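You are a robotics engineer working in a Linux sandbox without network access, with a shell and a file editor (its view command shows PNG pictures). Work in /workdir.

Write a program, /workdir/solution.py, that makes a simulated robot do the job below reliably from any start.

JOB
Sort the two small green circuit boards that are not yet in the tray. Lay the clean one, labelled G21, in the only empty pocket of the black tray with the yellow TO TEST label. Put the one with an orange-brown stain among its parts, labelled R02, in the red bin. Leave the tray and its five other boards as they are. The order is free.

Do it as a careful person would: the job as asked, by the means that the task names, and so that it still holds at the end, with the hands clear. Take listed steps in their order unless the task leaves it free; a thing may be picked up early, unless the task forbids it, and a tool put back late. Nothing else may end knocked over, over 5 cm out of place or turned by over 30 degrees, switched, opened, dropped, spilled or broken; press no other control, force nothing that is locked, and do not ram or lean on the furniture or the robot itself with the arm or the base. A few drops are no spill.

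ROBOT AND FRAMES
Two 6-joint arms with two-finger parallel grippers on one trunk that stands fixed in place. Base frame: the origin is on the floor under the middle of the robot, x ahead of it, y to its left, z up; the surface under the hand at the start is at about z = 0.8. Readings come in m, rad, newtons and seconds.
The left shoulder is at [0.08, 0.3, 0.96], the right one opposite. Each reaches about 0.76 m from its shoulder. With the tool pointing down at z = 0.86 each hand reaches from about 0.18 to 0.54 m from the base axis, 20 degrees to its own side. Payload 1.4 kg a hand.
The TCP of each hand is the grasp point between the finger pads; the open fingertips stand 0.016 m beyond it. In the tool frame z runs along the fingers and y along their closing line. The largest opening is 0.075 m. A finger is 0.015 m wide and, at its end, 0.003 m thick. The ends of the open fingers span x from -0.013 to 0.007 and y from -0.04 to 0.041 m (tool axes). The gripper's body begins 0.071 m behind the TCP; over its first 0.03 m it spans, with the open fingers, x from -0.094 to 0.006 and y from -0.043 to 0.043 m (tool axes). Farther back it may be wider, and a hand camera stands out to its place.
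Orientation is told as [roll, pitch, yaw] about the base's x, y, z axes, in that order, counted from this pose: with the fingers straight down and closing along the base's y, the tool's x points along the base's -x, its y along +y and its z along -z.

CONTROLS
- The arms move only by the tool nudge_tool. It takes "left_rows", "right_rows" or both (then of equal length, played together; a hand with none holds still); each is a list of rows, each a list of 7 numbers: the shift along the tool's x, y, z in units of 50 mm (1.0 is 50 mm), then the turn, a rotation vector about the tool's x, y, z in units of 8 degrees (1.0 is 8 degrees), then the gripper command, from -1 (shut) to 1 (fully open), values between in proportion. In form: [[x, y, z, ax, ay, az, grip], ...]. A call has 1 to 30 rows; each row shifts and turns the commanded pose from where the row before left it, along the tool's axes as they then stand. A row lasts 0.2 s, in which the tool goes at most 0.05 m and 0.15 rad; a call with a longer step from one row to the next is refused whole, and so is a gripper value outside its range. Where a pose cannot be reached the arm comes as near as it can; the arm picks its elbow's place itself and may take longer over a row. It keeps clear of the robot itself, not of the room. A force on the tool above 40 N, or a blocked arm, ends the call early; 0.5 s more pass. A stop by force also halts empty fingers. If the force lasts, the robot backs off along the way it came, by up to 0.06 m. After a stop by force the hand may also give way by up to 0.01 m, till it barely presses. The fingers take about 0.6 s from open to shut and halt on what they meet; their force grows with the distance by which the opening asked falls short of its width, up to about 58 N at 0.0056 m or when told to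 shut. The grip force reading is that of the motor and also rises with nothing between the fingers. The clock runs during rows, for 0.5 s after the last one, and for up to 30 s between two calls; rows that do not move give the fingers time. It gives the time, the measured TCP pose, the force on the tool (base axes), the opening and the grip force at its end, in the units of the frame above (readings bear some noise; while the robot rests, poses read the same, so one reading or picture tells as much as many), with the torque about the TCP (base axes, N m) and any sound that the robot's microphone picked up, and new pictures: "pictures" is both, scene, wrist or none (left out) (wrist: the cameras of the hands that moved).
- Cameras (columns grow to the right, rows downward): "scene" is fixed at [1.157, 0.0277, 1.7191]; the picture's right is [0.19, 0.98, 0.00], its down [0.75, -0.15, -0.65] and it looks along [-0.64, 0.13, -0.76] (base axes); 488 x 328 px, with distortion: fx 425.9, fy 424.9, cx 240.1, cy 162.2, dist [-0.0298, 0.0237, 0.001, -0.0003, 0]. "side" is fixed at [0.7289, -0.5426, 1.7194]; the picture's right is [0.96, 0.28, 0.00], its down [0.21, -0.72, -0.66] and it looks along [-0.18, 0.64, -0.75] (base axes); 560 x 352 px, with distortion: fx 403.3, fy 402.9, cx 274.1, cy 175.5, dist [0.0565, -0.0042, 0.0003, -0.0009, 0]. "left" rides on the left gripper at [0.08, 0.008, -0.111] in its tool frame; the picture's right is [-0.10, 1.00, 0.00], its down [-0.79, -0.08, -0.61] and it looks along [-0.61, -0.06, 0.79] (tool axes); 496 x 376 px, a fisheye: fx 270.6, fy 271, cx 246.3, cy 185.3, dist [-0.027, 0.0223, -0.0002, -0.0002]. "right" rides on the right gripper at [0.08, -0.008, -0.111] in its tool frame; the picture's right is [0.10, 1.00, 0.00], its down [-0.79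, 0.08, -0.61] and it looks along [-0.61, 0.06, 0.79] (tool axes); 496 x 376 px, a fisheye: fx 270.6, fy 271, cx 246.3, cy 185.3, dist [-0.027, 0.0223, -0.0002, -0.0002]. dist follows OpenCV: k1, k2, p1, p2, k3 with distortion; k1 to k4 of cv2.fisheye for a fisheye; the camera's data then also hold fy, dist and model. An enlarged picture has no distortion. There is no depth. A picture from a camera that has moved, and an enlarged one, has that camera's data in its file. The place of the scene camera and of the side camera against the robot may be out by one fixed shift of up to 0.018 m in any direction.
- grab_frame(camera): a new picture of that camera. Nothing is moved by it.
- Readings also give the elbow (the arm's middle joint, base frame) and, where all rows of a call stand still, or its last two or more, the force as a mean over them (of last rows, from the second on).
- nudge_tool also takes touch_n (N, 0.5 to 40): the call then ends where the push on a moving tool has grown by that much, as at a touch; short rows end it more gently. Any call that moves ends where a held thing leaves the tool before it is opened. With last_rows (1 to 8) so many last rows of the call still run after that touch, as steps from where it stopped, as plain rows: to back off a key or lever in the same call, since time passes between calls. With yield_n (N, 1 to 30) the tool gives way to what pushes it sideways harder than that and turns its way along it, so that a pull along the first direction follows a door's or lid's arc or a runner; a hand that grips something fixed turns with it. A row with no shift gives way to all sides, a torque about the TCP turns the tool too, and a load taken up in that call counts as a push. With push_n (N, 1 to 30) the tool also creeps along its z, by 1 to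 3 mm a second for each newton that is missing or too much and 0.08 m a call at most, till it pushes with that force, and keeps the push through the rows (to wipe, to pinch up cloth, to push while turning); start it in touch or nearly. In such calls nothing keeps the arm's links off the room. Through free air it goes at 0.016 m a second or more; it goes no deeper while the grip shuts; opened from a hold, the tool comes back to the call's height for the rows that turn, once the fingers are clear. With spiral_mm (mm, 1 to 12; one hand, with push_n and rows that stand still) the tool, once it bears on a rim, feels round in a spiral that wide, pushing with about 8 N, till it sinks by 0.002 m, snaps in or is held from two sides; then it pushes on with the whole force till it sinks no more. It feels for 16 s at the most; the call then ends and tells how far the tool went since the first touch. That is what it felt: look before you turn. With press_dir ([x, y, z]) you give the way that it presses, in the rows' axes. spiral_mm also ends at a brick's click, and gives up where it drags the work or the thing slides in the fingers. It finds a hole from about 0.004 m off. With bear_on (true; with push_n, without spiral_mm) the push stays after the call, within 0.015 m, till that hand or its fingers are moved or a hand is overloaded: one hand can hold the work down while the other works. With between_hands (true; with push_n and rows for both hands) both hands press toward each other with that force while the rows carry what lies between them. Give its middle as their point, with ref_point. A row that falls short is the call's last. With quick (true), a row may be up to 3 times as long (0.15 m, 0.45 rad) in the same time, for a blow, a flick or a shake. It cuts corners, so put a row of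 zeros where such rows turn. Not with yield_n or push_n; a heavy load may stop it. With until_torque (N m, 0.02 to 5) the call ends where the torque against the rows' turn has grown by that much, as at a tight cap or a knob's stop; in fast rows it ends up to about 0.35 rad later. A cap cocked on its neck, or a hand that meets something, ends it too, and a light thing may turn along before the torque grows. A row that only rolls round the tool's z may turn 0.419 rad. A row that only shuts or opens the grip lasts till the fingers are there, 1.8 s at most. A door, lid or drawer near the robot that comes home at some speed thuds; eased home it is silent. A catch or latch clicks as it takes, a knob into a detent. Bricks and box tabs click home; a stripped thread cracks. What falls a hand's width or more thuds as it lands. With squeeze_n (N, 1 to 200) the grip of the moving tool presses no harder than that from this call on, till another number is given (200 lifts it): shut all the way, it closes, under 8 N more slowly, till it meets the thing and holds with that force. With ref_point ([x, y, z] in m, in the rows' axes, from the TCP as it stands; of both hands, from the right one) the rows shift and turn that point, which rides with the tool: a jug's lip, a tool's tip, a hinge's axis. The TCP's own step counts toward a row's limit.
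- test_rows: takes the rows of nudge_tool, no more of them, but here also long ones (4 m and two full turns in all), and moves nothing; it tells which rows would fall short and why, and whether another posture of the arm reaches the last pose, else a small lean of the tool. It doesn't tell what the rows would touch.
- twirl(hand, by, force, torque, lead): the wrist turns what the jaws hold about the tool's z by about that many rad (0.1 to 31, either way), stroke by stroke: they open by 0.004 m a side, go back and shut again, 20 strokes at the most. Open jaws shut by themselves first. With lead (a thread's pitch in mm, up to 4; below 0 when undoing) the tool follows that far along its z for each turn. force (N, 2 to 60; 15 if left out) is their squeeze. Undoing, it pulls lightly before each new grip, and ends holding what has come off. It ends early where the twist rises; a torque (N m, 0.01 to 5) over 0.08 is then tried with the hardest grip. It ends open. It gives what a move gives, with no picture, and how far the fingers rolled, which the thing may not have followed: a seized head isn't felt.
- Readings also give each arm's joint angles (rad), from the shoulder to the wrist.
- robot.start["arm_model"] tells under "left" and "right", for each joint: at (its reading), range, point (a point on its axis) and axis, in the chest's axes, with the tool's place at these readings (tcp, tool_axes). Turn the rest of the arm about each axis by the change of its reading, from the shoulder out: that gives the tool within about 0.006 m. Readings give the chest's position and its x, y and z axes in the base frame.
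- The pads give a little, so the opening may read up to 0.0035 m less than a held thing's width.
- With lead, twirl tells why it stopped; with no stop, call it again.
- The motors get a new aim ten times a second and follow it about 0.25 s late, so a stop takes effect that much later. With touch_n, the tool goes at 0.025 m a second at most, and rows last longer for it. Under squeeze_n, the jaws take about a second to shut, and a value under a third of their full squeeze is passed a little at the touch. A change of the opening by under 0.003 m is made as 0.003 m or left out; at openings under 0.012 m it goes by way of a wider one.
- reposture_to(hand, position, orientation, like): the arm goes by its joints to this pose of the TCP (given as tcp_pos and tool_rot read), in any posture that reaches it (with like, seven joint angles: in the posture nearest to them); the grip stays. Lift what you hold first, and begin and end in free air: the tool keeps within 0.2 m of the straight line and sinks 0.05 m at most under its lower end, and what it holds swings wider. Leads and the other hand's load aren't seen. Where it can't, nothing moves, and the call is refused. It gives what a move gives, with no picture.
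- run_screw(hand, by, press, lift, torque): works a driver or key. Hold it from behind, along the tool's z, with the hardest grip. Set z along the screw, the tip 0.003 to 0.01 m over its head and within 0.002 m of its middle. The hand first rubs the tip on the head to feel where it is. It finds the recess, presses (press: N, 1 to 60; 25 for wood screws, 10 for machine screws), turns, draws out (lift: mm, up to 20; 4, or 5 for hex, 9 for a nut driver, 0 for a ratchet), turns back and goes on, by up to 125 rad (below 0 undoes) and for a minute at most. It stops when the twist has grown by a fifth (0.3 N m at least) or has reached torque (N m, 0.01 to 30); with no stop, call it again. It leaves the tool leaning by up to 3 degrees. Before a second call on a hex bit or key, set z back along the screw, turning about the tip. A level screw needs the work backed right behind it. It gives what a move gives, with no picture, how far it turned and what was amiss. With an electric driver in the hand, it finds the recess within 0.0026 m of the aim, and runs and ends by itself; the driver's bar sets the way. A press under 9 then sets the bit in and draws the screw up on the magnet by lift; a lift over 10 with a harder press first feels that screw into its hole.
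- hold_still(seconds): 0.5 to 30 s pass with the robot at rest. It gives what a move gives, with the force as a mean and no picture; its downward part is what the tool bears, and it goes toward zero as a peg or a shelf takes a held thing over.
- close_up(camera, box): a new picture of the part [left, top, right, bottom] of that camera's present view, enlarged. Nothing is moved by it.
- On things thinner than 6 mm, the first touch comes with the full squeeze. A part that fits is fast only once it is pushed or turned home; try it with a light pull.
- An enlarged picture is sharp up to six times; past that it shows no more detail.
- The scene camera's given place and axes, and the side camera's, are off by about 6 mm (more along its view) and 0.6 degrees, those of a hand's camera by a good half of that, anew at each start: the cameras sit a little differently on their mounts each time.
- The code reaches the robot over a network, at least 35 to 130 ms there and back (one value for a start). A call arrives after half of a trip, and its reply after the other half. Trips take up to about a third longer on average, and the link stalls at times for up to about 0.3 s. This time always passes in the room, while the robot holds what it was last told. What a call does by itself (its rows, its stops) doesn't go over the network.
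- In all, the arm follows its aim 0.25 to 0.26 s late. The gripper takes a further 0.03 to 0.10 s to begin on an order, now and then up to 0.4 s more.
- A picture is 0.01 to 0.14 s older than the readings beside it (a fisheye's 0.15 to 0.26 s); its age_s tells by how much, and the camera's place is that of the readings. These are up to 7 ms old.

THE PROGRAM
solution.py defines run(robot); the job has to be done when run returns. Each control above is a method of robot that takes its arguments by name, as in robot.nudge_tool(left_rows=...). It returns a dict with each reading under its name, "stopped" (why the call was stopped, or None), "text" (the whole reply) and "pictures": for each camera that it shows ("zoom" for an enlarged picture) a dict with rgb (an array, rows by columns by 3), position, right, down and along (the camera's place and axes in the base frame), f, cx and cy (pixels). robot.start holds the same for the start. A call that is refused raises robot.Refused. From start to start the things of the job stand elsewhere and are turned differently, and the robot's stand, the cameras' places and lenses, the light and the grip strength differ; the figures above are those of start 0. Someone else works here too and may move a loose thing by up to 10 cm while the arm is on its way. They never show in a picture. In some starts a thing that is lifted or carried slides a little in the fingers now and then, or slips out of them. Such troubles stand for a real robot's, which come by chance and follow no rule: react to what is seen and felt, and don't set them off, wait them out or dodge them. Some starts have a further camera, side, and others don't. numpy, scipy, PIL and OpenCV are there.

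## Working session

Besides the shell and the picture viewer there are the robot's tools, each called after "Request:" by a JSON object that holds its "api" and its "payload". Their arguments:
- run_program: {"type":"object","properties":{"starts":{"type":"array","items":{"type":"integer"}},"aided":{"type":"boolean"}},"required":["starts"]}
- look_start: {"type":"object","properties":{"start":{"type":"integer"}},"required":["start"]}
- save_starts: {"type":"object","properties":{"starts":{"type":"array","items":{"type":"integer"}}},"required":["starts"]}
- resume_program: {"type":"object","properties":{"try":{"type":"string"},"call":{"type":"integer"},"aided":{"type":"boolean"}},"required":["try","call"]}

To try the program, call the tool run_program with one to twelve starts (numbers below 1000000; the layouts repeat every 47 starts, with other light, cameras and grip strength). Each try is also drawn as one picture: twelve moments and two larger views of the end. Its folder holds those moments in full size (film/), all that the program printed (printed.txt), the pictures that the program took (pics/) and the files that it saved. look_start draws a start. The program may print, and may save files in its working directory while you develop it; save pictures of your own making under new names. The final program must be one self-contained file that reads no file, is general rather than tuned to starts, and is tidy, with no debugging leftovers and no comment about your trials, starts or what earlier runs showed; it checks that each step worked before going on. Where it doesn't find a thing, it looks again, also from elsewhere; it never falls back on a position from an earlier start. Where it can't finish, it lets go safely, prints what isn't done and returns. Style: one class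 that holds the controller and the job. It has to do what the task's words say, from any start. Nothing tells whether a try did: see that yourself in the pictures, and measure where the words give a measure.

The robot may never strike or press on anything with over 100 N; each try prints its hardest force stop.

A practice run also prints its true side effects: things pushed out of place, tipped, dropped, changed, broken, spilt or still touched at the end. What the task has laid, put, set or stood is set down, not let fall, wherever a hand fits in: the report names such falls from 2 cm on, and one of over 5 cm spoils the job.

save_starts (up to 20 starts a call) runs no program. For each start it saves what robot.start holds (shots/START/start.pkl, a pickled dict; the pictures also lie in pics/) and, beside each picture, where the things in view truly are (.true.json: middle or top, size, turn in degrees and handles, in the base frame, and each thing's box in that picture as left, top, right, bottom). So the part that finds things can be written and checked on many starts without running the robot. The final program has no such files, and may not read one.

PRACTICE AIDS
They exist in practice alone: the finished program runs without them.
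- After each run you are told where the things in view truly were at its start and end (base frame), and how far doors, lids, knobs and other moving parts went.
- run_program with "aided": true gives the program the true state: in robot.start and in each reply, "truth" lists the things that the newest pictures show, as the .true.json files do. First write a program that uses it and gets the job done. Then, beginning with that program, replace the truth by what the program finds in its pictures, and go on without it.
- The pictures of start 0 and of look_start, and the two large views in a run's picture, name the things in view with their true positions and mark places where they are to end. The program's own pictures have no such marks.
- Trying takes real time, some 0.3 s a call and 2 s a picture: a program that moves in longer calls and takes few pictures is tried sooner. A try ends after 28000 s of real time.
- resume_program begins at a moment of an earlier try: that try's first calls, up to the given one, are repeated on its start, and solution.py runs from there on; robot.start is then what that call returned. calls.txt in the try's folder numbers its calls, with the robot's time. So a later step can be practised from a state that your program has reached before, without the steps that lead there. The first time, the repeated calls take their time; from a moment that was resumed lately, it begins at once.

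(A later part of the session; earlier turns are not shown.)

```bash
cd /workdir && sed -n 520,1000p solution.py
```

```text
def tray_layout(boards):
    """The tray's pose and the index of its empty cell if the boards fill five of its cells, else None."""
    for first in boards:
        for cell in CELLS:
            places = placed(pose(cell) @ inv(first), [board[:3, 3] for board in boards])
            filled = {i: board for board, place in zip(boards, places) for i in range(len(CELLS))
                      if norm((place - CELLS[i])[:2]) < 0.02 and near(first, board, 1, 15)}
            if len(filled) == len(CELLS) - 1:
                return tray_pose(filled), (set(range(len(CELLS))) - set(filled)).pop()
    return None


def tray_pose(filled):
    return rigid_fit(np.concatenate([CELLS[i] + CORNERS for i in filled]),
                     np.concatenate([placed(board, CORNERS) for board in filled.values()]))


def redness(picture):
    return np.log(cv2.GaussianBlur(picture['rgb'], (0, 0), .6) + 8.) @ (1, -1.5, .5) > 0.27


def bin_outline(picture, frame):
    x, y = BIN_HALF
    faces = [[(i * x, j * y, z) for j in (-1, 1) for z in (0, BIN_TOP)] for i in (-1, 1)]
    faces += [[(i * x, y, z) for i in (-1, 1) for z in (0, BIN_TOP)],
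              [(i * x, j * y, z) for i in (-1, 1) for j in (-1, 1) for z in (0, BIN_LIP)]]
    return painted(picture['rgb'].shape, [project(picture, placed(frame, face)) for face in faces]) > 0


def fit_bin(picture, known=None):
    """The red bin's pose and how clearly its low end shows; None if it is not seen, or still at the known pose."""
    plane = pose((0.6, 0, BENCH + BIN_TOP / 2))
    red = redness(picture)
    view, shown = plan_view(picture, red.astype(np.float32), plane, (.4, .6), 5 * MM)
    _, _, stats, centres = cv2.connectedComponentsWithStats(((view > .5) & shown).astype(np.uint8))
    if len(stats) < 2 or stats[1:, cv2.CC_STAT_AREA].max() < 500:
        return None
    largest = 1 + stats[1:, cv2.CC_STAT_AREA].argmax()
    centre = plane[:2, 3] + (centres[largest] - np.array(view.shape[::-1]) // 2) * 5 * MM
    weight = np.where(red, 1, -0.4 * (picture['hidden'] == 0)) / red.sum()

    def score(x):
        return weight[bin_outline(picture, pose((x[0], x[1], BENCH), (0, 0, x[2] * 8)))].sum()

    def climbed(x, sizes):
        best = score(x)
        for size in sizes:
            while True:
                trials = x + size * NEIGHBOURHOOD
                scores = [score(trial) for trial in trials]
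                if max(scores) <= best:
                    break
                best, x = max(scores), trials[np.argmax(scores)]
        return best, x

    rough = max((climbed(np.r_[centre, yaw / 8], (.016, .008)) for yaw in np.arange(6) * np.pi / 6),
                key=lambda fit: fit[0])[1]
    (best, x), (flipped, _) = sorted((climbed(rough + (0, 0, flip / 8), (.004, .002, .001)) for flip in (0, np.pi)),
                                     key=lambda fit: -fit[0])
    if best < 0.6 or known is not None and best < score((*known[:2, 3], heading(known) / 8)) + 0.1:
        return None
    return pose((x[0], x[1], BENCH), (0, 0, x[2] * 8)), best - flipped


def covered_floor(picture, frame):
    """The area of the bin's floor that shows through its mouth and is not red."""
    corners = [BIN_HALF * (i, j) - np.multiply(0.012, (i, j)) for i in (-1, 1) for j in (-1, 1)]
    floor = placed(frame, [(x, y, BIN_FLOOR) for x, y in corners])
    mouth = placed(frame, [(x, y, BIN_TOP if y > 0 else BIN_LIP) for x, y in corners])
    covered = ~redness(picture) & (picture['hidden'] == 0)
    for outline in (floor, mouth):
        covered &= painted(covered.shape, [project(picture, outline)]) > 0
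    return covered.sum() * (norm(picture['pose'][:3, 3] - frame[:3, 3]) / picture['f']) ** 2


def finger_edges(gap):
    """Points on the fingers' outlines as their own camera sees them, the way out, and the way along."""
    points = []
    for side in (-1, 1):
        for back in np.r_[3:24:3, 29:60:4]:
            slope = 0.177 if back < 26 else 0.419
            out = gap / 2 / MM + np.interp(back, (0, 26, 60), (2.95, 7.55, 21.8))
            points.append([(6, side * out, 15.3 - back), (0, side, slope), (0, side * slope, -1)])
        for back in np.r_[3:46:3]:
            front = np.interp(back, (0, 12, 26, 46), (-4.4, -15.4, -24.7, -37.4))
            points.append([(front, side * gap / 2 / MM, 15.3 - back), (0, -side, 0), (-.93, 0, -1)])
        for out in (1.1, 1.4, 1.7):
            points.append([(6, side * (gap / 2 / MM + out), 16.1), (0, 0, 1), (0, 1, 0)])
    points = np.array(points, float)
    return points[:, 0] * MM, points[:, 1], points[:, 2]


def fit_fingers(picture, gap):
    """How far from their due place the fingers appear (tool axes), and the share of their edges that agree."""
    points, outward, along = finger_edges(gap)
    axes = picture['tool'][:3, :3].T
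    shift = np.zeros(3)
    for reach in (18, 12, 8, 5, 3, 3):
        edges, normal, valid = find_edges(picture, placed(picture['tool'], points + shift), outward @ axes,
                                          along @ axes, reach)

        def misfit(x):
            return ((project(picture, placed(picture['tool'], points + x)) - edges) * normal).sum(1)

        shift = refine(misfit, valid, max(reach / 6, .4), (.005, .005, .005), shift)
    return shift, (valid & (np.abs(misfit(shift)) < 1)).mean()


class BoardSorter:
    """The controller and the job. A step that fails raises RuntimeError; its part of the job then starts afresh."""

    def __init__(self, robot):
        self.robot = robot
        self.state = robot.start
        self.lenses = robot.start['pictures']
        self.fixed = [camera for camera in self.lenses if camera not in HANDS]
        self.random = np.random.default_rng(0)
        self.command = {hand: self.tool(hand) for hand in HANDS}
        self.opening = dict.fromkeys(HANDS, WIDEST)
        self.lag = dict.fromkeys(HANDS, 0)      # how far the joints trailed their command in the last approach
        self.grip = dict.fromkeys(HANDS)
        self.load = dict.fromkeys(HANDS)        # the held board's pose in the tool frame
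        self.mount = {hand: inv(self.tool(hand)) @ camera_pose(self.lenses[hand]) for hand in HANDS}
        self.correction = {camera: np.zeros(3) for camera in self.lenses}
        self.trust = dict.fromkeys(self.lenses, 0.05)
        self.overview = {}                      # each fixed camera's latest picture with the arms out of the way
        self.bins = {}                          # by camera: the bin's pose, and how clearly its low end showed
        self.tray = self.empty_cell = None
        self.tray_views = {}                    # the overview of the time when the tray was found
        self.tray_lost = True
        self.laid = False                       # whether the clean board was last let go in its pocket
        self.setbacks = {}                      # by hand: a further cost for the grips like those that just failed
        self.patience = PATIENCE
        self.stained = True                     # which board is being worked on
        self.last_seen = {}                     # by stained or not: where that board last was
        self.front = np.inf                     # the bench is known to reach at least this near

    # ------------------------------------------------------------ moving

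    def tool(self, hand):
        turn = Rotation.from_euler('xyz', self.state[hand + '_tool_rot']).as_rotvec()
        return pose(self.state[hand + '_tcp_pos'], turn) @ about('y', np.pi)

    def gap(self, hand):
        return self.state[hand + '_finger_gap']

    def posture(self, hand):
        return joints(hand, self.command[hand])[0]

    def rows(self, hand, path, pace):
        """Rows that lead from the commanded pose along the joint path, and the pose after each."""
        path = np.r_[[self.posture(hand)], path]
        dense = np.linspace(path[:-1], path[1:], 6, axis=1).reshape(-1, 6)
        tools = links(hand, dense)[2]
        steps = step_between(tools[:-1], tools[1:])
        effort = np.maximum(norm(steps[:, :3], axis=1) / 0.025, norm(steps[:, 3:], axis=1) / 0.11) / pace
        effort = np.r_[0, np.cumsum(effort + 1e-6)]
        marks = np.linspace(0, effort[-1], int(effort[-1]) + 2)[1:]
        tools = links(hand, np.transpose([np.interp(marks, effort, angle) for angle in dense.T]))[2]
        steps = step_between(np.eye(4), inv(np.r_[[self.command[hand]], tools[:-1]]) @ tools)
        jaws = np.full(len(steps), 2 * self.opening[hand] / WIDEST - 1)
        return np.c_[steps[:, :3] / 0.05, steps[:, 3:] / np.radians(8), jaws].tolist(), tools

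    def send(self, hand, rows, end):
        self.state = self.robot.nudge_tool(**{hand + '_rows': rows}, squeeze_n=SQUEEZE, pictures='none')
        stop = self.state['stopped'] or ('out of reach' in self.state['text'] and 'out of reach')
        self.command[hand] = self.tool(hand) if stop or not near(self.tool(hand), end, 0.035, 15) else end
        if self.load[hand] is not None:
            self.last_seen[self.stained] = self.tool(hand) @ self.load[hand]
            if self.gap(hand) < self.grip[hand].width - 0.005:
                self.load[hand] = None
                raise RuntimeError('the board slipped out of the fingers')
        if stop:
            raise RuntimeError(f'the {hand} arm stopped: {stop}')

    def follow(self, hand, path, pace=1):
        rows, tools = self.rows(hand, path, pace)
        for first in range(0, len(rows), 30):
            self.send(hand, rows[first:first + 30], tools[first:first + 30][-1])

    def rise(self, hand, height, up=(0, 0, 1)):
        goal = pose(np.multiply(up, height)) @ self.command[hand]
        self.follow(hand, [joints(hand, goal)[0]], 1 if height > 0 else 0.2)

    def approach(self, hand, target):
        """Come down on the target. The soft joints trail their command alike each time they come from one side."""
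        if self.tool(hand)[2, 3] < target[2, 3] - 0.003:
            self.rise(hand, target[2, 3] - self.command[hand][2, 3])
        goal = joints(hand, target)[0]
        back = joints(hand, raised(target, 0.008))[0] - goal
        self.follow(hand, [goal + self.lag[hand] + back + np.where(back < -1e-4, -JOINT_PLAY, JOINT_PLAY)])
        self.follow(hand, [goal + self.lag[hand]], 0.2)
        self.lag[hand] = np.clip(self.posture(hand) - joints(hand, self.tool(hand))[0], -0.04, 0.04)

    def set_jaws(self, hand, opening):
        self.opening[hand] = min(opening, WIDEST)
        self.send(hand, [[0] * 6 + [2 * self.opening[hand] / WIDEST - 1]] * 2, self.command[hand])

    # ------------------------------------------------------------ planning

    def bin(self):
        """The bin's pose from all cameras that saw it, and whether it is certain which end is the low one."""
        frames = np.array([frame for frame, _ in self.bins.values()])
        weights = [self.trust[camera] for camera in self.bins]
        yaw = np.angle(np.average(np.exp(2j * heading(frames)), weights=weights)) / 2
        vote = np.cos(heading(frames) - yaw) @ [clarity for _, clarity in self.bins.values()]
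        place = np.average(frames[:, :3, 3], 0, weights)
        return pose(place, (0, 0, yaw + np.pi * (vote < 0))), abs(vote) > 0.015

    def pocket(self):
        return self.tray @ pose(CELLS[self.empty_cell])

    def neighbours(self):
        """The filled cells, first those in the pocket's row and column."""
        return np.argsort(np.abs(CELLS - CELLS[self.empty_cell]).sum(1))[1:]

    def tray_distance(self, points):
        return box_distance(points, box(self.tray, (*-TRAY_HALF, -.1), (*TRAY_HALF, 0)))

    def pocket_depth(self, points):
        """How far the points lie within the hollow of the empty pocket."""
        return -np.min([box_distance(points, box(self.pocket(), *hollow)) for hollow in POCKET_HOLLOWS], 0)

    def walls(self):
        """Boxes to keep clear of: the beam that bears the arms, the bin's and tray's walls, and all beyond the tray."""
        boxes = [box(np.eye(4), (-0.1, -0.43, 0.7), (0.145, 0.43, 0.885))]

        def enclose(frame, half, thickness, tops):
            for (axis, side), top in zip(((1, -1), (1, 1), (0, -1), (0, 1)), tops):
                low, high = -half.copy(), half.copy()
                low[axis], high[axis] = sorted((side * half[axis], side * (half[axis] - thickness)))
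                boxes.append(box(frame, (*low, -0.1), (*high, top)))

        if self.bins:
            frame, certain = self.bin()
            enclose(frame, BIN_HALF, 0.007, (BIN_LIP if certain else BIN_TOP, BIN_TOP, BIN_TOP, BIN_TOP))
        if self.tray is not None:
            enclose(self.tray, TRAY_HALF, TRAY_WALL, [TRAY_RIM] * 4)
            boxes.append(box(np.eye(4), (0.2, -1, 0), (1.2, self.tray[1, 3] - 0.22, SKYLINE)))
        return boxes

    def clearance(self, hand, q, gap, load=None, floor=BENCH, alone=False):
        """For each posture: the least distance from walls and the other arm, and each ball's height over the ground."""
        centres, radii = body(hand, q, gap, load)
        distance = np.min([box_distance(centres, wall) for wall in self.walls()], 0)
        if not (alone or near(self.command[other(hand)], PARKED[other(hand)], 0.03, 15)):
            balls, sizes = self.balls(other(hand))
            apart = np.sqrt(np.abs((centres ** 2).sum(-1)[..., None] + (balls ** 2).sum(-1) - 2 * centres @ balls.T))
            distance = np.minimum(distance, (apart - sizes).min(-1) - 0.025)
        height = centres[..., 2] - floor
        if self.tray is not None:
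            height = np.minimum(height, self.tray_distance(centres))
        return (distance - radii).min(-1), height - radii

    def balls(self, hand, load=None):
        return body(hand, joints(hand, self.tool(hand))[0], self.gap(hand), load)

    def ways(self, hand, goal):
        """Joint paths to the goal: the shortest one, and those that swing the tool round the vertical."""
        start, end = self.command[hand], links(hand, goal)[2]
        share = np.linspace(0, 1, 30)
        yield np.linspace(self.posture(hand), goal, len(share))
        pivot = np.eye(4) if self.load[hand] is None else self.load[hand]
        start, end = start @ pivot, end @ pivot
        yaw = heading(end @ inv(start))
        for turn in (yaw, yaw - np.copysign(2 * np.pi, yaw)):
            rest = step_between(moved(start, np.array([0, 0, 0, 0, 0, turn])), end)
            rest[3:] = about('z', -turn)[:3, :3] @ rest[3:]
            tools = moved(moved(start, np.outer(share, rest)), np.outer(share, (0, 0, 0, 0, 0, turn))) @ inv(pivot)
            way = joints(hand, tools)[0]
            if np.abs(np.diff(way, axis=0)).max() < 0.5:
                yield way

    def route(self, hand, goal, floor):
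        """A joint path to the goal posture, no higher than it takes to keep clear of everything; or None."""
        swings, ramp = (0, .05, .1, .17, .25, .35, .5), np.linspace(0, 1, 7)
        paths = np.array([np.r_[lifted(way[0], first * ramp), lifted(way, np.linspace(first, last, len(way))),
                                lifted(way[-1], last * ramp[::-1])]
                          for way in self.ways(hand, goal) for first in swings for last in swings])
        load = self.load[hand]
        if self.tray_lost:
            floor = max(floor, SEAT + TRAY_RIM)
        distance, height = self.clearance(hand, paths, self.gap(hand), load, floor)
        room = np.minimum(distance, height.min(-1))
        tools = links(hand, paths)[2]
        length = np.abs(np.diff(paths, axis=1)).max(-1)
        strain = 1 + lack(room, 0.03, 0.005)
        if load is not None:
            board = tools @ load
            strain += (tilt(board) / 0.3) ** 2 + lack(board[..., 0, 3], self.front, 0.02)
        cost = (strain[:, 1:] * length).sum(1)
        safe = (room.min(1) > np.minimum(room[:, [0, -1]].min(1) - 0.004, 0.008)) & (paths >= JOINT_LOW).all((1, 2))
        best = np.where(safe, cost, np.inf).argmin()
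        return paths[best] if safe.any() else None

    def travel(self, hand, goal, floor=BENCH):
        for _ in range(4):
            path = self.route(hand, goal, floor)
            if path is not None:
                return self.follow(hand, path)
            self.rise(hand, 0.04)
        raise RuntimeError(f'no clear way for the {hand} arm')

    def park(self, hand):
        if not near(self.command[hand], PARKED[hand], 0.02, 10):
            self.travel(hand, joints(hand, PARKED[hand])[0])

    def best_posture(self, hand, centre, spread, cost):
        """Search tool poses round the centre for the posture that costs least."""
        def total(tools):
            q, reach, room = joints(hand, tools)
            out = np.full(room.shape, np.inf)
            able = (reach > 0) & (room > 0.05)
            out[able] = cost(q[able], tools[able]) + lack(reach[able], 0.015, 0.006) + lack(room[able], 0.15, 0.06)
            return out

        q = self.random.uniform(JOINT_LOW, JOINT_HIGH, (60000, 6))
        q[:, 0] = joints(hand, pose(centre) @ about('y', np.pi))[0][0] + self.random.normal(size=len(q)) * 0.3
        tools = links(hand, q)[2]
        tools = tools[np.argsort(norm(tools[:, :3, 3] - centre, axis=1) / spread + tools[:, 2, 2])[:2500]]
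        tools = tools[np.argsort(total(tools))[:24]]
        for size in np.geomspace(0.04, 0.0015, 28):
            steps = self.random.normal(size=(len(tools), 36, 6)) * size * (1, 1, 1, 7, 7, 7)
            steps[:, 0] = 0
            trials = moved(tools[:, None], steps * (self.random.random(steps.shape) < 0.6))
            costs = total(trials)
            order = np.argsort(costs.min(1))[:max(5, len(tools) - 1)]
            tools = trials[order, costs.argmin(1)[order]]
        return joints(hand, tools[0])[0]

    def viewpoint(self, hand, points, sizes, distance, floor):
        """A posture from which the hand's camera looks down on the points, with so much room round each."""
        balls, radii = self.balls(other(hand))
        middle = np.average(points, 0)

        def cost(q, tools):
            cameras = tools @ self.mount[hand]
            eyes = cameras[:, :3, 3]
            own, own_radii = body(hand, q, self.gap(hand))
            rays = points - eyes[:, None]
            ranges = norm(rays, axis=-1)
            blocks = np.concatenate([own, np.broadcast_to(balls, own.shape)], 1) - eyes[:, None]
            along = rays @ np.swapaxes(blocks, 1, 2) / ranges[..., None]
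            aside = np.sqrt(np.abs((blocks ** 2).sum(-1)[:, None] - along ** 2)) - np.r_[own_radii, radii]
            share = along / ranges[..., None]
            free = np.where((along > 0.04) & (share < 1), aside / np.maximum(share, .05), 1).min(-1)
            x, y, z = np.moveaxis(rays @ cameras[:, :3, :3], -1, 0)
            border = np.minimum(0.85 - np.abs(np.arctan2(x, z)), 0.63 - np.abs(np.arctan2(y, z))) * ranges
            span = norm(eyes - middle, axis=1)
            slant = np.arccos((eyes[:, 2] - middle[2]) / span)
            apart, height = self.clearance(hand, q, self.gap(hand), floor=floor)
            return (3 * (lack(np.maximum(free, 0), sizes, 0.6 * sizes) + lack(border, sizes, 0.02)).mean(1)
                    + ((span - distance) / 0.1) ** 2 + (slant / 0.5) ** 2
                    + lack(np.minimum(apart, height.min(-1)), 0.035, 0.006))

        return self.best_posture(hand, middle + (0, 0, 0.2), 0.1, cost)

    def grip_costs(self, hand, boards, grips):
        """How awkward each grip is on each board pose; infinite where the arm cannot make it."""
        costs = np.full((len(boards), len(grips)), np.inf)
        for column, grip in enumerate(grips):
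            q, reach, room = joints(hand, np.array([boards @ raised(grip.pose, height) for height in (0, HOVER)]))
            reach, room = reach[0], room.min(0)
            able = np.flatnonzero((reach > 0.003) & (room > 0.07))
            if len(able):
                fingers = placed(boards[able] @ grip.pose, np.concatenate(finger_shapes(grip.opening)[:4]))
                free = np.maximum(self.tray_distance(fingers), self.pocket_depth(fingers)).min(1)
                apart, height = self.clearance(hand, q[:, able], grip.opening, alone=True)
                apart = np.minimum(apart, height[..., :-2 * len(FINGER)].min(-1)).min(0)
                cost = (grip.cost + lack(reach[able], .04, .014) + lack(room[able], .3, .12) + lack(apart, .025, .009)
                        + lack(free, .001, .001))
                costs[able, column] = np.where(apart > -0.002, cost, np.inf)
        return costs

    def taking_costs(self, board):
        """For each hand the cost of each grip on the board, with a wall between camera and board counted in."""
        parts = placed(board, np.r_[np.c_[CHIPS[:, :2], CHIPS[:, 4]], [(*RING[:2], RING_TOP)]])
        costs = {}
        for hand in HANDS:
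            eyes = np.array([board @ grip.pose @ self.mount[hand] for grip in GRIPS])[:, None, :3, 3]
            rays = np.linspace(parts, eyes, 25)[2:]
            hidden = np.any([box_distance(rays, wall) < 0 for wall in self.walls()], (0, 1)).mean(1)
            costs[hand] = self.grip_costs(hand, board[None], GRIPS)[0] + self.setbacks[hand] + 20 * hidden
        return costs

    def free_places(self, board):
        """Poses in which the board could lie on the bare bench, and how little each one is liked."""
        plane, cell = pose((0.5, 0.05, BENCH + FOOT)), 0.01
        grid = placed(plane, np.stack(np.meshgrid(np.arange(-25, 26), np.arange(-35, 36), 0), -1)[:, :, 0] * cell)
        here = norm(grid[..., :2] - board[:2, 3], axis=-1) < 0.07
        bare = here.copy()
        for picture in self.overview.values():
            view, shown = plan_view(picture, picture['grey'], plane, (.255, .355), cell)
            bare |= shown & (view > 0.8 * np.percentile(view[shown], 70))
        room = cv2.distanceTransform(bare.astype(np.uint8), cv2.DIST_L2, 3) * cell
        for wall in self.walls():
            room = np.minimum(room, box_distance(grid, wall))
        if self.tray is not None:
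            room = np.minimum(room, self.tray_distance(grid))
        room = np.where((grid[..., 0] > self.front) & (np.abs(grid[..., 1]) < 0.22), room, 0)
        grid, room = grid[::4, ::4].reshape(-1, 3), room[::4, ::4].ravel()
        away = norm(grid - board[:3, 3], axis=1)
        cost = lack(room, 0.09, 0.02) + lack(grid[:, 0], self.front + 0.06, 0.03) + 4 * away
        usable = room >= min(0.06, room.max())
        yaws = np.radians(np.arange(0, 360, 20))
        places = pose(grid[usable, None], np.outer(yaws, (0, 0, 1))).reshape(-1, 4, 4)
        return places, np.repeat(cost[usable], len(yaws))

    def plan_clean(self, board):
        """The hand and grip to take the clean board with, and a place to lay it first if it needs another grip."""
        seating = np.full(len(GRIPS), np.inf)
        seating[:len(SPEAKER_GRIPS)] = self.grip_costs('right', self.pocket()[None], SPEAKER_GRIPS)[0]
        if seating.min() == np.inf:
            raise RuntimeError('the pocket is out of reach')
        taking = self.taking_costs(board)
        direct = taking['right'] + seating
        plans = [(direct.min(), 'right', GRIPS[direct.argmin()], None)]
        places, dislike = self.free_places(board)
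        if direct.min() > seating.min() + REGRIP:
            laying = {hand: self.grip_costs(hand, places, GRIPS) for hand in HANDS}
            onward = (laying['right'] + seating).min(1) + dislike + REGRIP
            for hand in HANDS:
                further = (laying[hand] + onward[:, None]).min(0)
                onward = np.minimum(onward, (laying[hand] + further).min(1) + dislike + REGRIP)
            for hand in HANDS:
                total = taking[hand] + laying[hand] + onward[:, None]
                place, grip = np.unravel_index(total.argmin(), total.shape)
                plans.append((total.min(), hand, GRIPS[grip], places[place]))
        cost, hand, grip, place = min(plans, key=lambda plan: plan[0])
        if cost == np.inf:
            raise RuntimeError('no grip reaches the clean board')
        return hand, grip, place

    def release_posture(self, hand):
        """The posture that holds the board lowest in the bin, with a clear way in and out."""
        frame, load = self.bin()[0], self.load[hand]

        def cost(q, tools):
            board = tools @ load
            inside = (BIN_HALF - np.abs(placed(inv(frame) @ board, CORNERS)[..., :2])).min((1, 2))
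            apart, height = self.clearance(hand, lifted(q, np.linspace(0, BIN_SWING, 6)[:, None]),
                                           self.gap(hand) + LET_GO, load, BENCH + BIN_FLOOR)
            return ((board[:, 2, 3] - BENCH) / 0.012 + (tilt(board) / 0.7) ** 2 + lack(inside, 0.024, 0.004)
                    + lack(apart.min(0), 0.018, 0.003) + lack(height.min((0, 2)), 0.003, 0.002))

        q = self.best_posture(hand, frame[:3, 3] + (0, 0, 0.08), 0.04, cost)
        board = links(hand, q)[2] @ load
        if (np.abs((inv(frame) @ board)[:2, 3]) > BIN_HALF - 0.035).any():
            raise RuntimeError('the bin is out of reach')
        return q

    # ------------------------------------------------------------ seeing

    def eye(self, camera):
        """Where the camera is, corrected by what has been learnt of its mounting."""
        if camera in HANDS:
            return self.tool(camera) @ pose(self.correction[camera]) @ self.mount[camera]
        return pose(self.correction[camera]) @ camera_pose(self.lenses[camera])

    def picture(self, camera, centre=None, radius=0.075):
        """A new picture, of the whole view or enlarged round the centre."""
        if centre is None:
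            raw = self.robot.grab_frame(camera=camera)['pictures'][camera]
        else:
            lens = dict(self.lenses[camera], pose=self.eye(camera))
            size = np.array(lens['rgb'].shape[1::-1])
            pixel, half = project(lens, centre), max(radius * lens['f'] / norm(centre - lens['pose'][:3, 3]), 20)
            corners = np.r_[np.clip(pixel - half, 0, size - 30), np.clip(pixel + half, 30, size)]
            raw = self.robot.close_up(camera=camera, box=corners.astype(int).tolist())['pictures']['zoom']
        grey = np.sqrt(raw['rgb'].astype(np.float32).mean(2))
        picture = dict(raw, pose=self.eye(camera), grey=grey, smooth=cv2.GaussianBlur(grey, (0, 0), .8),
                       hidden=np.zeros(grey.shape, np.uint8))
        if camera in HANDS:
            picture['tool'] = camera_pose(raw) @ inv(self.mount[camera])
            picture['pose'] = picture['tool'] @ pose(self.correction[camera]) @ self.mount[camera]
            picture = behind_fingers(picture, picture['tool'], self.gap(camera))
        return picture

    def look_out(self, hand):
        """A picture by the hand's camera; the fingers in it tell how that camera sits on its mount."""
        picture = self.picture(hand)
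```

```bash
cd /workdir && sed -n 1000,1460p solution.py
```

```text
        picture = self.picture(hand)
        shift, share = fit_fingers(picture, self.gap(hand))
        if share > max(self.trust[hand], 0.45):
            self.correction[hand] -= shift
            self.trust[hand] = share
            picture['pose'] = picture['tool'] @ pose(self.correction[hand]) @ self.mount[hand]
        return picture

    def look_down(self, hand, centre, half):
        """Hold the hand's camera high over a patch of the bench and take a picture."""
        self.park(other(hand))
        points = np.array([(centre[0] + i * half, centre[1] + j * half, SEAT) for i in (-1, 0, 1) for j in (-1, 0, 1)])
        self.travel(hand, self.viewpoint(hand, points, 0.03, 0.2 + half, SKYLINE),
                    SKYLINE if self.tool(hand)[2, 3] > SKYLINE else BENCH)
        return self.look_out(hand)

    def survey(self):
        """Take in the bench through the fixed cameras, with the arms out of the way."""
        for hand in HANDS:
            self.park(hand)
        self.overview = {camera: self.picture(camera) for camera in self.fixed}
        fits = {camera: fit_bin(picture) for camera, picture in self.overview.items()}
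        self.bins = {camera: fit for camera, fit in fits.items() if fit} or self.bins
        for spot in () if self.bins else SCAN:
            hand = 'left' if spot[1] >= 0 else 'right'
            fit = fit_bin(self.look_down(hand, spot, 0.1))
            if fit:
                self.bins = {hand: fit}
                break

    def confirmed(self, camera, guesses):
        """Of the guesses those that an enlarged picture shows to be boards: that picture, and the board's pose."""
        for guess in guesses:
            close = self.picture(camera, guess[:3, 3])
            board = find_board(close, guess, 0.012, 18)
            if board is not None:
                yield close, board

    def levelled(self, picture, board):
        """Undo the error in the hand's attitude that makes a level thing appear tilted."""
        turn = np.cross(board[:3, 2], (0, 0, 1))
        return moved(picture['tool'], np.r_[0, 0, 0, turn]) @ inv(picture['tool']) @ board

    def find_tray(self):
        """Find the tray by its five boards, and with them the empty pocket."""
        seen = [onto_height(picture, board, SEAT)[:2, 3] for picture in self.overview.values()
                for board in flat_boards(picture, *WORKSPACE, 0.75) if lies_in_tray(picture, board)]
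        spots = [np.mean(seen, 0)] * bool(seen) + list(SCAN[::-1])
        for _ in range(len(spots) + 2):
            if not spots:
                break
            spot = spots.pop(0)
            hand = 'right' if spot[1] < 0.1 else 'left'
            picture = self.look_down(hand, spot, 0.1)
            guesses = [board for board in flat_boards(picture, pose((*spot, SEAT)), (.2, .2))
                       if lies_in_tray(picture, board)]
            boards = [board for _, board in self.confirmed(hand, guesses)]
            layout = tray_layout(boards)
            if layout:
                self.tray, self.empty_cell = level(self.levelled(picture, layout[0]), SEAT), layout[1]
                self.tray_views, self.tray_lost = self.overview, False
                self.front = min(self.front, self.tray[0, 3] - TRAY_HALF[0] + 0.04)
                return
            if boards:
                spots.insert(0, np.mean([board[:2, 3] for board in boards], 0))
        raise RuntimeError('the tray with its five boards is not to be seen')

    def cell_of(self, board, play=PITCH / 2):
        """The index of the tray's cell that the board lies in, or None."""
        local = inv(self.tray) @ board
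        inside = np.flatnonzero((np.abs(local[:2, 3] - CELLS[:, :2]) < play).all(1))
        return inside[0] if len(inside) and near(local, np.eye(4), 1, 15) else None

    def belongs_to_tray(self, board, play=PITCH / 2):
        return self.cell_of(board, play) not in (None, self.empty_cell)

    def spot_from_afar(self, camera, picture, stained):
        """Where a fixed camera sees the stained or the clean board on the bench, or None."""
        guesses = [board for board in flat_boards(picture, *WORKSPACE) if not lies_in_tray(picture, board)
                   and (stain_strength(picture, board) > (0.03 if stained else 0.08)) == stained]
        for close, board in self.confirmed(camera, guesses):
            if (stain_strength(close, board) > STAIN) == stained:
                return onto_height(close, board, BENCH + FOOT + (0 if stained else 3 * MM))
        return None

    def loose_boards(self, picture, spot):
        """What may be loose boards in a picture of the spot: first those that lie flat, then any others."""
        for z, play in ((BENCH + 0.015, PITCH / 2), (SEAT + TRAY_RIM, 0.025)):
            for board in flat_boards(picture, pose((*spot, z)), (0.18, 0.18)):
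                if not self.belongs_to_tray(onto_height(picture, board, SEAT), play):
                    yield board
        for board in tumbled_boards(picture, np.r_[spot, BENCH + 0.04], (0.18, 0.18)):
            if not self.belongs_to_tray(onto_height(picture, board, SEAT), 0.02):
                yield board

    def measure_loose(self, hand, close, board):
        """The board's pose without the error in the hand's attitude; None unless it is surely a loose one."""
        board, share = best_lean(close, board)
        if share < 0.55 or not BENCH - 0.04 < board[2, 3] < BENCH + 0.11:
            return None
        if self.tray_distance(board[:3, 3]) < 0.04:
            pocket = self.attempt(lambda: self.read_pocket(hand, self.spot_pocket(hand)))
            if pocket is False:
                return None
            correction = self.pocket() @ inv(pocket)
            seen = onto_height({'pose': correction @ close['pose']}, correction @ board, SEAT)
            return None if self.belongs_to_tray(seen, 0.01) else correction @ board
        if tilt(board) < np.radians(8):
            board = self.levelled(close, board)
            board[2, 3] = max(board[2, 3], BENCH + FOOT)
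        return board

    def locate(self, stained):
        """Find the stained or the clean board, and correct the fixed cameras by where it truly lies."""
        rough = {camera: self.spot_from_afar(camera, picture, stained) for camera, picture in self.overview.items()}
        rough = {camera: board for camera, board in rough.items() if board is not None}
        spots = [(np.mean([board[:2, 3] for board in rough.values()], 0), 0.035)] if rough else []
        spots += [(self.last_seen[stained][:2, 3], 0.06)] if stained in self.last_seen else []
        spots += [(spot, 0.1) for spot in sorted(SCAN, key=lambda spot: norm(spot - spots[0][0]) if spots else 0)]
        for spot, half in spots:
            hand = 'left' if spot[1] > (-0.1 if stained else 0.03) else 'right'
            for close, board in self.confirmed(hand, self.loose_boards(self.look_down(hand, spot, half), spot)):
                wanted = (stain_strength(close, board) > STAIN) == stained
                board = self.measure_loose(hand, close, board) if wanted else None
                if board is not None:
                    self.anchor(rough if board[2, 3] < BENCH + 0.025 else {}, board)
                    self.last_seen[stained] = board
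                    return board
        raise RuntimeError('the board is not to be seen')

    def anchor(self, rough, board):
        """Shift the fixed cameras so that they see the board where the hand's camera does."""
        for camera, seen in rough.items():
            again = None if self.trust[camera] == 1 else find_board(self.picture(camera, seen[:3, 3]), seen, 0.012, 9)
            if again is not None and near(board, seen, 0.07, 8):
                shift = pose((*(board - seen)[:2, 3], 0))
                self.correction[camera] += shift[:3, 3]
                self.trust[camera] = 1
                self.overview[camera]['pose'] = self.eye(camera)
                if camera in self.bins:
                    self.bins[camera] = (shift @ self.bins[camera][0], self.bins[camera][1])

    def see_board(self, hand, guess, distance=0.015, turn=12):
        """The board close to the hand, as that hand's camera sees it."""
        picture = self.picture(hand, guess[:3, 3], 0.06 + distance)
        board = find_board(picture, guess, distance, turn)
        if board is None:
            raise RuntimeError('the board is not where it was')
        return self.tool(hand) @ inv(picture['tool']) @ board

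    def bin_has_moved(self, hand):
        """Look past the arm whether the bin still stands where it did, and if not, take in its new pose."""
        arm = self.balls(hand, self.load[hand])
        fits = {camera: fit_bin(behind_balls(self.picture(camera), *arm), self.bins[camera][0])
                for camera in self.fixed if camera in self.bins}
        fits = {camera: fit for camera, fit in fits.items() if fit}
        self.bins = fits or self.bins
        return bool(fits)

    def bin_holds_board(self):
        """Whether something lies in the bin, by the latest survey or else by a look from above."""
        if any(covered_floor(picture, self.bins[camera][0]) > BOARD_AREA / 5
               for camera, picture in self.overview.items() if camera in self.bins):
            return True
        frame = self.bin()[0]
        self.look_down('left', frame[:2, 3], 0.07)
        picture = self.picture('left', frame[:3, 3] + (0, 0, BIN_TOP / 2), 0.19)
        fit = fit_bin(picture)
        return fit is not None and covered_floor(picture, fit[0]) > BOARD_AREA / 5

    def tray_has_moved(self, pictures):
        """Whether the fixed cameras, looking past the arms, no longer see the tray as they did when it was found."""
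        alike = []
        for camera, picture in pictures.items():
            for hand in HANDS:
                picture = behind_balls(picture, *self.balls(hand, self.load[hand]))
            before = dict(self.tray_views[camera], pose=picture['pose'])
            alike.append(likeness(before, picture, self.tray, TRAY_HALF + 0.03))
        return np.mean(alike) < 0.6

    def spot_pocket(self, hand):
        """Roughly where the hand's camera has the pocket, from any one of the boards in the tray."""
        picture = self.picture(hand, self.tray[:3, 3], 0.17)
        for i in self.neighbours():
            board = find_board(picture, self.tray @ pose(CELLS[i]), 0.035, 9, 0.65)
            if board is not None:
                upright = self.levelled(picture, board)
                if self.belongs_to_tray(upright) and abs(upright[2, 3] - SEAT) < 0.025:
                    return board @ pose(CELLS[self.empty_cell] - CELLS[self.cell_of(upright)])
        self.lose_tray()

    def read_pocket(self, hand, guess):
        """The pocket's pose as the hand's camera has it, from the boards round it."""
        tray, boards = guess @ pose(-CELLS[self.empty_cell]), {}
        for i in self.neighbours():
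            cell = tray @ pose(CELLS[i])
            board = find_board(self.picture(hand, cell[:3, 3], 0.065), cell, 0.01, 5, 0.4)
            if board is not None and near(board, cell, 0.015, 7):
                boards[i] = board
            if len(boards) == 3:
                break
        if len(boards) < 2:
            self.lose_tray()
        tray = tray_pose(boards)
        return tray @ pose(CELLS[self.empty_cell])

    def lose_tray(self):
        self.tray_lost = True
        raise RuntimeError('the tray with its boards is not where it was')

    # ------------------------------------------------------------ handling

    def straddle(self, hand, board, grip):
        """Bring the open fingers down round the board by sight; gives its pose, or None if they don't get there."""
        height, pushed = np.inf, False
        for _ in range(7):
            target = board @ grip.pose
            error = step_between(target, self.tool(hand))
            height, before = error[:3] @ board[:3, 2], height
            centred = (abs(error[:3] @ target[:3, 1]) < (grip.opening - grip.width) / 2 - 0.003
                       and norm(error[:3] @ board[:3, :2]) < 0.006 and norm(error[3:]) < np.radians(4))
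            if centred and (height < (2.3 if pushed else 1.3) * MM or before - 0.5 * MM < height < 3.5 * MM):
                return board
            if before < 0.03 and height > (0.006 if pushed else 0.019):
                break
            pushed = centred and height < 0.018
            if pushed:
                self.rise(hand, -height - 0.003, board[:3, 2])
            else:
                self.approach(hand, board @ raised(grip.pose, 0.013))
            board = self.see_board(hand, board)
        return None

    def pick(self, hand, board, grip):
        """Take the board with that grip, lift it, and see that it has come along."""
        alike = np.array([near(grip.pose, rival.pose, 0.015, 22) for rival in GRIPS])
        self.setbacks[hand] += 1.5 * alike
        self.park(other(hand))
        self.set_jaws(hand, grip.opening)
        self.travel(hand, joints(hand, board @ raised(grip.pose, HOVER))[0])
        if self.trust[hand] < 0.8:
            self.look_out(hand)
        board = self.straddle(hand, self.see_board(hand, board, 0.03), grip)
        if board is None:
            self.setbacks[hand] += 8 * alike
            self.lag[hand] = 0
            raise RuntimeError('the fingers do not get round the board')
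        self.set_jaws(hand, 0)
        if not grip.width - 0.004 < self.gap(hand) < grip.opening - 0.006:
            raise RuntimeError('the fingers missed the board')
        self.grip[hand], self.load[hand], self.laid = grip, inv(self.tool(hand)) @ board, False
        self.rise(hand, HOVER)
        self.check_load(hand, 0.03, 54)
        self.forget_setbacks()

    def forget_setbacks(self):
        self.setbacks, self.patience = dict.fromkeys(HANDS, 0), PATIENCE

    def check_load(self, hand, distance=0.015, turn=12):
        """Measure how the board lies in the fingers."""
        board = self.see_board(hand, self.tool(hand) @ self.load[hand], distance, turn)
        self.load[hand] = inv(self.tool(hand)) @ board

    def let_go(self, hand, play=LET_GO):
        self.load[hand] = None
        self.set_jaws(hand, self.gap(hand) + play)

    def lay_down(self, hand, place):
        """Set the held board down on the bench at the place, turned as it has come to lie in the fingers."""
        place = level(place @ self.grip[hand].pose @ self.load[hand], place[2, 3])
        self.travel(hand, joints(hand, raised(place @ inv(self.load[hand]), HOVER))[0])
        self.attempt(lambda: self.check_load(hand))
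        self.approach(hand, raised(place @ inv(self.load[hand]), 0.015))
        self.rise(hand, place[2, 3] - (self.tool(hand) @ self.load[hand])[2, 3] - 0.002)
        self.let_go(hand)
        self.rise(hand, HOVER)

    def watch_pocket(self):
        """Put the left hand's camera where it sees the pocket and the boards in line with it."""
        chips = [placed(raised(self.pocket(), height), np.c_[CHIPS[:, :2], CHIPS[:, 4]]) for height in (0, HOVER)]
        points = np.concatenate([*chips, placed(self.tray, CELLS[self.neighbours()[:3]])])
        sizes = np.r_[[0.012] * 2 * len(CHIPS), [0.035] * 3]
        self.travel('left', self.viewpoint('left', points, sizes, 0.22, BENCH + 0.06))
        self.state = self.robot.hold_still(seconds=0.5)

    def sight_load(self, pocket, aim):
        """Where the right arm's readings put the pocket, by how the left hand's camera sees the held board over it."""
        tool = pocket @ inv(aim) @ self.tool('right')
        guess = tool @ self.load['right']
        picture = behind_fingers(self.picture('left', guess[:3, 3], 0.07), tool, self.gap('right'), 8)
        board = find_board(picture, guess, 0.02, 12)
        if board is None:
            raise RuntimeError('the held board is not to be seen over the pocket')
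        return self.tool('right') @ self.load['right'] @ inv(board) @ pocket

    def offsets(self, aim):
        """How far the held board's corners are from their places: the most sideways, and the most upward."""
        corners = placed(inv(aim) @ self.tool('right') @ self.load['right'], CORNERS) - CORNERS
        return np.abs(corners[:, :2]).max(), corners[:, 2].max()

    def line_up(self, pocket, leeway):
        """Bring the held board just over the pocket; gives the pocket as watched, and as the right arm reads it."""
        hand, shift = 'right', pose((*leeway, 0))
        aim = self.sight_load(pocket @ shift, self.pocket())
        for step, height in enumerate([0.025] + [0.012] * 6):
            self.approach(hand, aim @ pose((0, 0, height)) @ inv(self.load[hand]))
            pocket = self.read_pocket('left', pocket)
            aim = moved(aim, step_between(aim, self.sight_load(pocket @ shift, aim)) * (0.6 if step else 1))
            if step and self.offsets(aim)[0] < (1 + 0.2 * step) * MM:
                break
        return pocket, aim

    def lower_in(self, pocket, aim):
        """Lower the held board as far as it will go; gives the pocket as the right arm then reads it."""
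        hand = 'right'
        for _ in range(2):
            self.rise(hand, aim[2, 3] - (self.tool(hand) @ self.load[hand])[2, 3] - MM)
            aim = self.sight_load(pocket, aim)
            if not 2.5 * MM < self.offsets(aim)[1] < 5.5 * MM:
                break
        return aim

    def insert(self):
        """Lay the held board in the pocket as the left hand's camera guides it."""
        hand = 'right'
        self.travel(hand, joints(hand, raised(self.pocket() @ inv(self.load[hand]), HOVER))[0])
        self.check_load(hand)
        self.watch_pocket()
        if self.tray_has_moved({camera: self.picture(camera) for camera in self.fixed}):
            self.lose_tray()
        pocket, leeway = self.spot_pocket('left'), LEEWAY
        for _ in range(4):
            if not near(self.grip[hand].pose @ self.load[hand], np.eye(4), 0.012, 10):
                raise RuntimeError('the board has shifted in the fingers')
            pocket, aim = self.line_up(pocket, leeway)
            aim = self.lower_in(pocket, aim)
            aside, above = self.offsets(aim)
            if aside < 3.5 * MM and above < 4.5 * MM:
                self.let_go(hand, 0.0045)
                self.laid = True
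                self.rise(hand, HOVER)
                return
            miss = (inv(aim) @ self.tool(hand) @ self.load[hand])[:2, 3]
            leeway = np.clip(leeway - 0.6 * miss, -2.5 * MM, 2.5 * MM)
            self.rise(hand, aim[2, 3] + HOVER - (self.command[hand] @ self.load[hand])[2, 3])
            self.check_load(hand)
        raise RuntimeError('the board does not go into the pocket')

    def is_seated(self):
        """Whether the watching hand's camera sees the board lie flat in the pocket."""
        pocket = self.read_pocket('left', self.spot_pocket('left'))
        board = find_board(self.picture('left', pocket[:3, 3], 0.07), pocket, 0.015, 12)
        if board is None:
            return False
        corners = np.abs(placed(inv(pocket) @ board, CORNERS) - CORNERS)
        return corners[:, :2].max() < 4.5 * MM and corners[:, 2].max() < 3.5 * MM

    def clear_hands(self):
        """Set down whatever is held, and take both hands away."""
        for hand in HANDS:
            if self.load[hand] is None and self.opening[hand] == 0:
                self.let_go(hand)
            if self.tool(hand)[2, 3] < SEAT + HOVER:
                self.rise(hand, HOVER)
        for hand in HANDS:
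            if self.load[hand] is not None:
                self.park(other(hand))
                self.overview = {camera: self.picture(camera) for camera in self.fixed}
                places, cost = self.free_places(self.tool(hand) @ self.load[hand])
                cost += self.grip_costs(hand, places, [self.grip[hand]])[:, 0]
                self.lay_down(hand, places[cost.argmin()])
        for hand in HANDS:
            self.park(hand)
            if self.opening[hand] < WIDEST:
                self.set_jaws(hand, WIDEST)

    # ------------------------------------------------------------ the job

    def enter_bin(self, hand):
        """Lower the held board into the bin, and start again whenever the bin turns out to have been moved."""
        for _ in range(3):
            posture = self.release_posture(hand)
            self.travel(hand, lifted(posture, BIN_SWING))
            for swing in (BIN_SWING / 2, 0, None):
                if self.bin_has_moved(hand):
                    break
                if swing is None:
                    return posture
                self.follow(hand, [lifted(posture, swing)], 0.6)
            self.follow(hand, [lifted(posture, BIN_SWING)])
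        raise RuntimeError('the bin does not stay in place')

    def discard_stained(self):
        """One go at putting the stained board in the bin; tells whether it is there."""
        if not self.bins:
            raise RuntimeError('the red bin is not to be seen')
        if True in self.last_seen and self.bin_holds_board():
            return True
        board = self.locate(True)
        self.front = min(self.front, board[0, 3])
        costs = self.taking_costs(board)
        hand = 'left' if costs['left'].min() < np.inf else 'right'
        if costs[hand].min() == np.inf:
            raise RuntimeError('no grip reaches the stained board')
        self.pick(hand, board, GRIPS[costs[hand].argmin()])
        posture = self.enter_bin(hand)
        self.let_go(hand)
        self.follow(hand, [lifted(posture, BIN_SWING)])
        self.survey()
        return self.bin_holds_board()

    def seat_clean(self):
        """One go at the clean board: into the pocket, or to a place for another grip; tells whether it is in."""
        if self.laid:
            self.watch_pocket()
            if self.is_seated():
                return True
        board = self.locate(False)
        hand, grip, place = self.plan_clean(board)
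        self.pick(hand, board, grip)
        if place is not None:
            self.lay_down(hand, place)
            return False
        self.insert()
        self.park(hand)
        return self.is_seated()

    def attempt(self, step):
        try:
            return step()
        except (RuntimeError, ValueError, cv2.error, self.robot.Refused) as trouble:
            print(f'Trouble: {trouble}.')
            return False

    def work_on(self, stained):
        self.stained = stained
        self.survey()
        if self.tray_lost or self.tray_has_moved(self.overview):
            self.find_tray()
        return self.discard_stained() if stained else self.seat_clean()

    def run(self):
        for hand in HANDS:
            self.attempt(lambda: self.follow(hand, [lifted(self.posture(hand), 0.3)]))
        for stained, job in ((True, 'The stained board is not in the red bin.'),
                             (False, 'The clean board is not in its pocket.')):
            self.forget_setbacks()
            for _ in range(GOES):
                self.patience -= 1
                done = self.attempt(lambda: self.work_on(stained))
                self.attempt(self.clear_hands)
                if done or not self.patience:
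                    break
            if not done:
                print('Not done:', job)


def run(robot):
    BoardSorter(robot).run()
```

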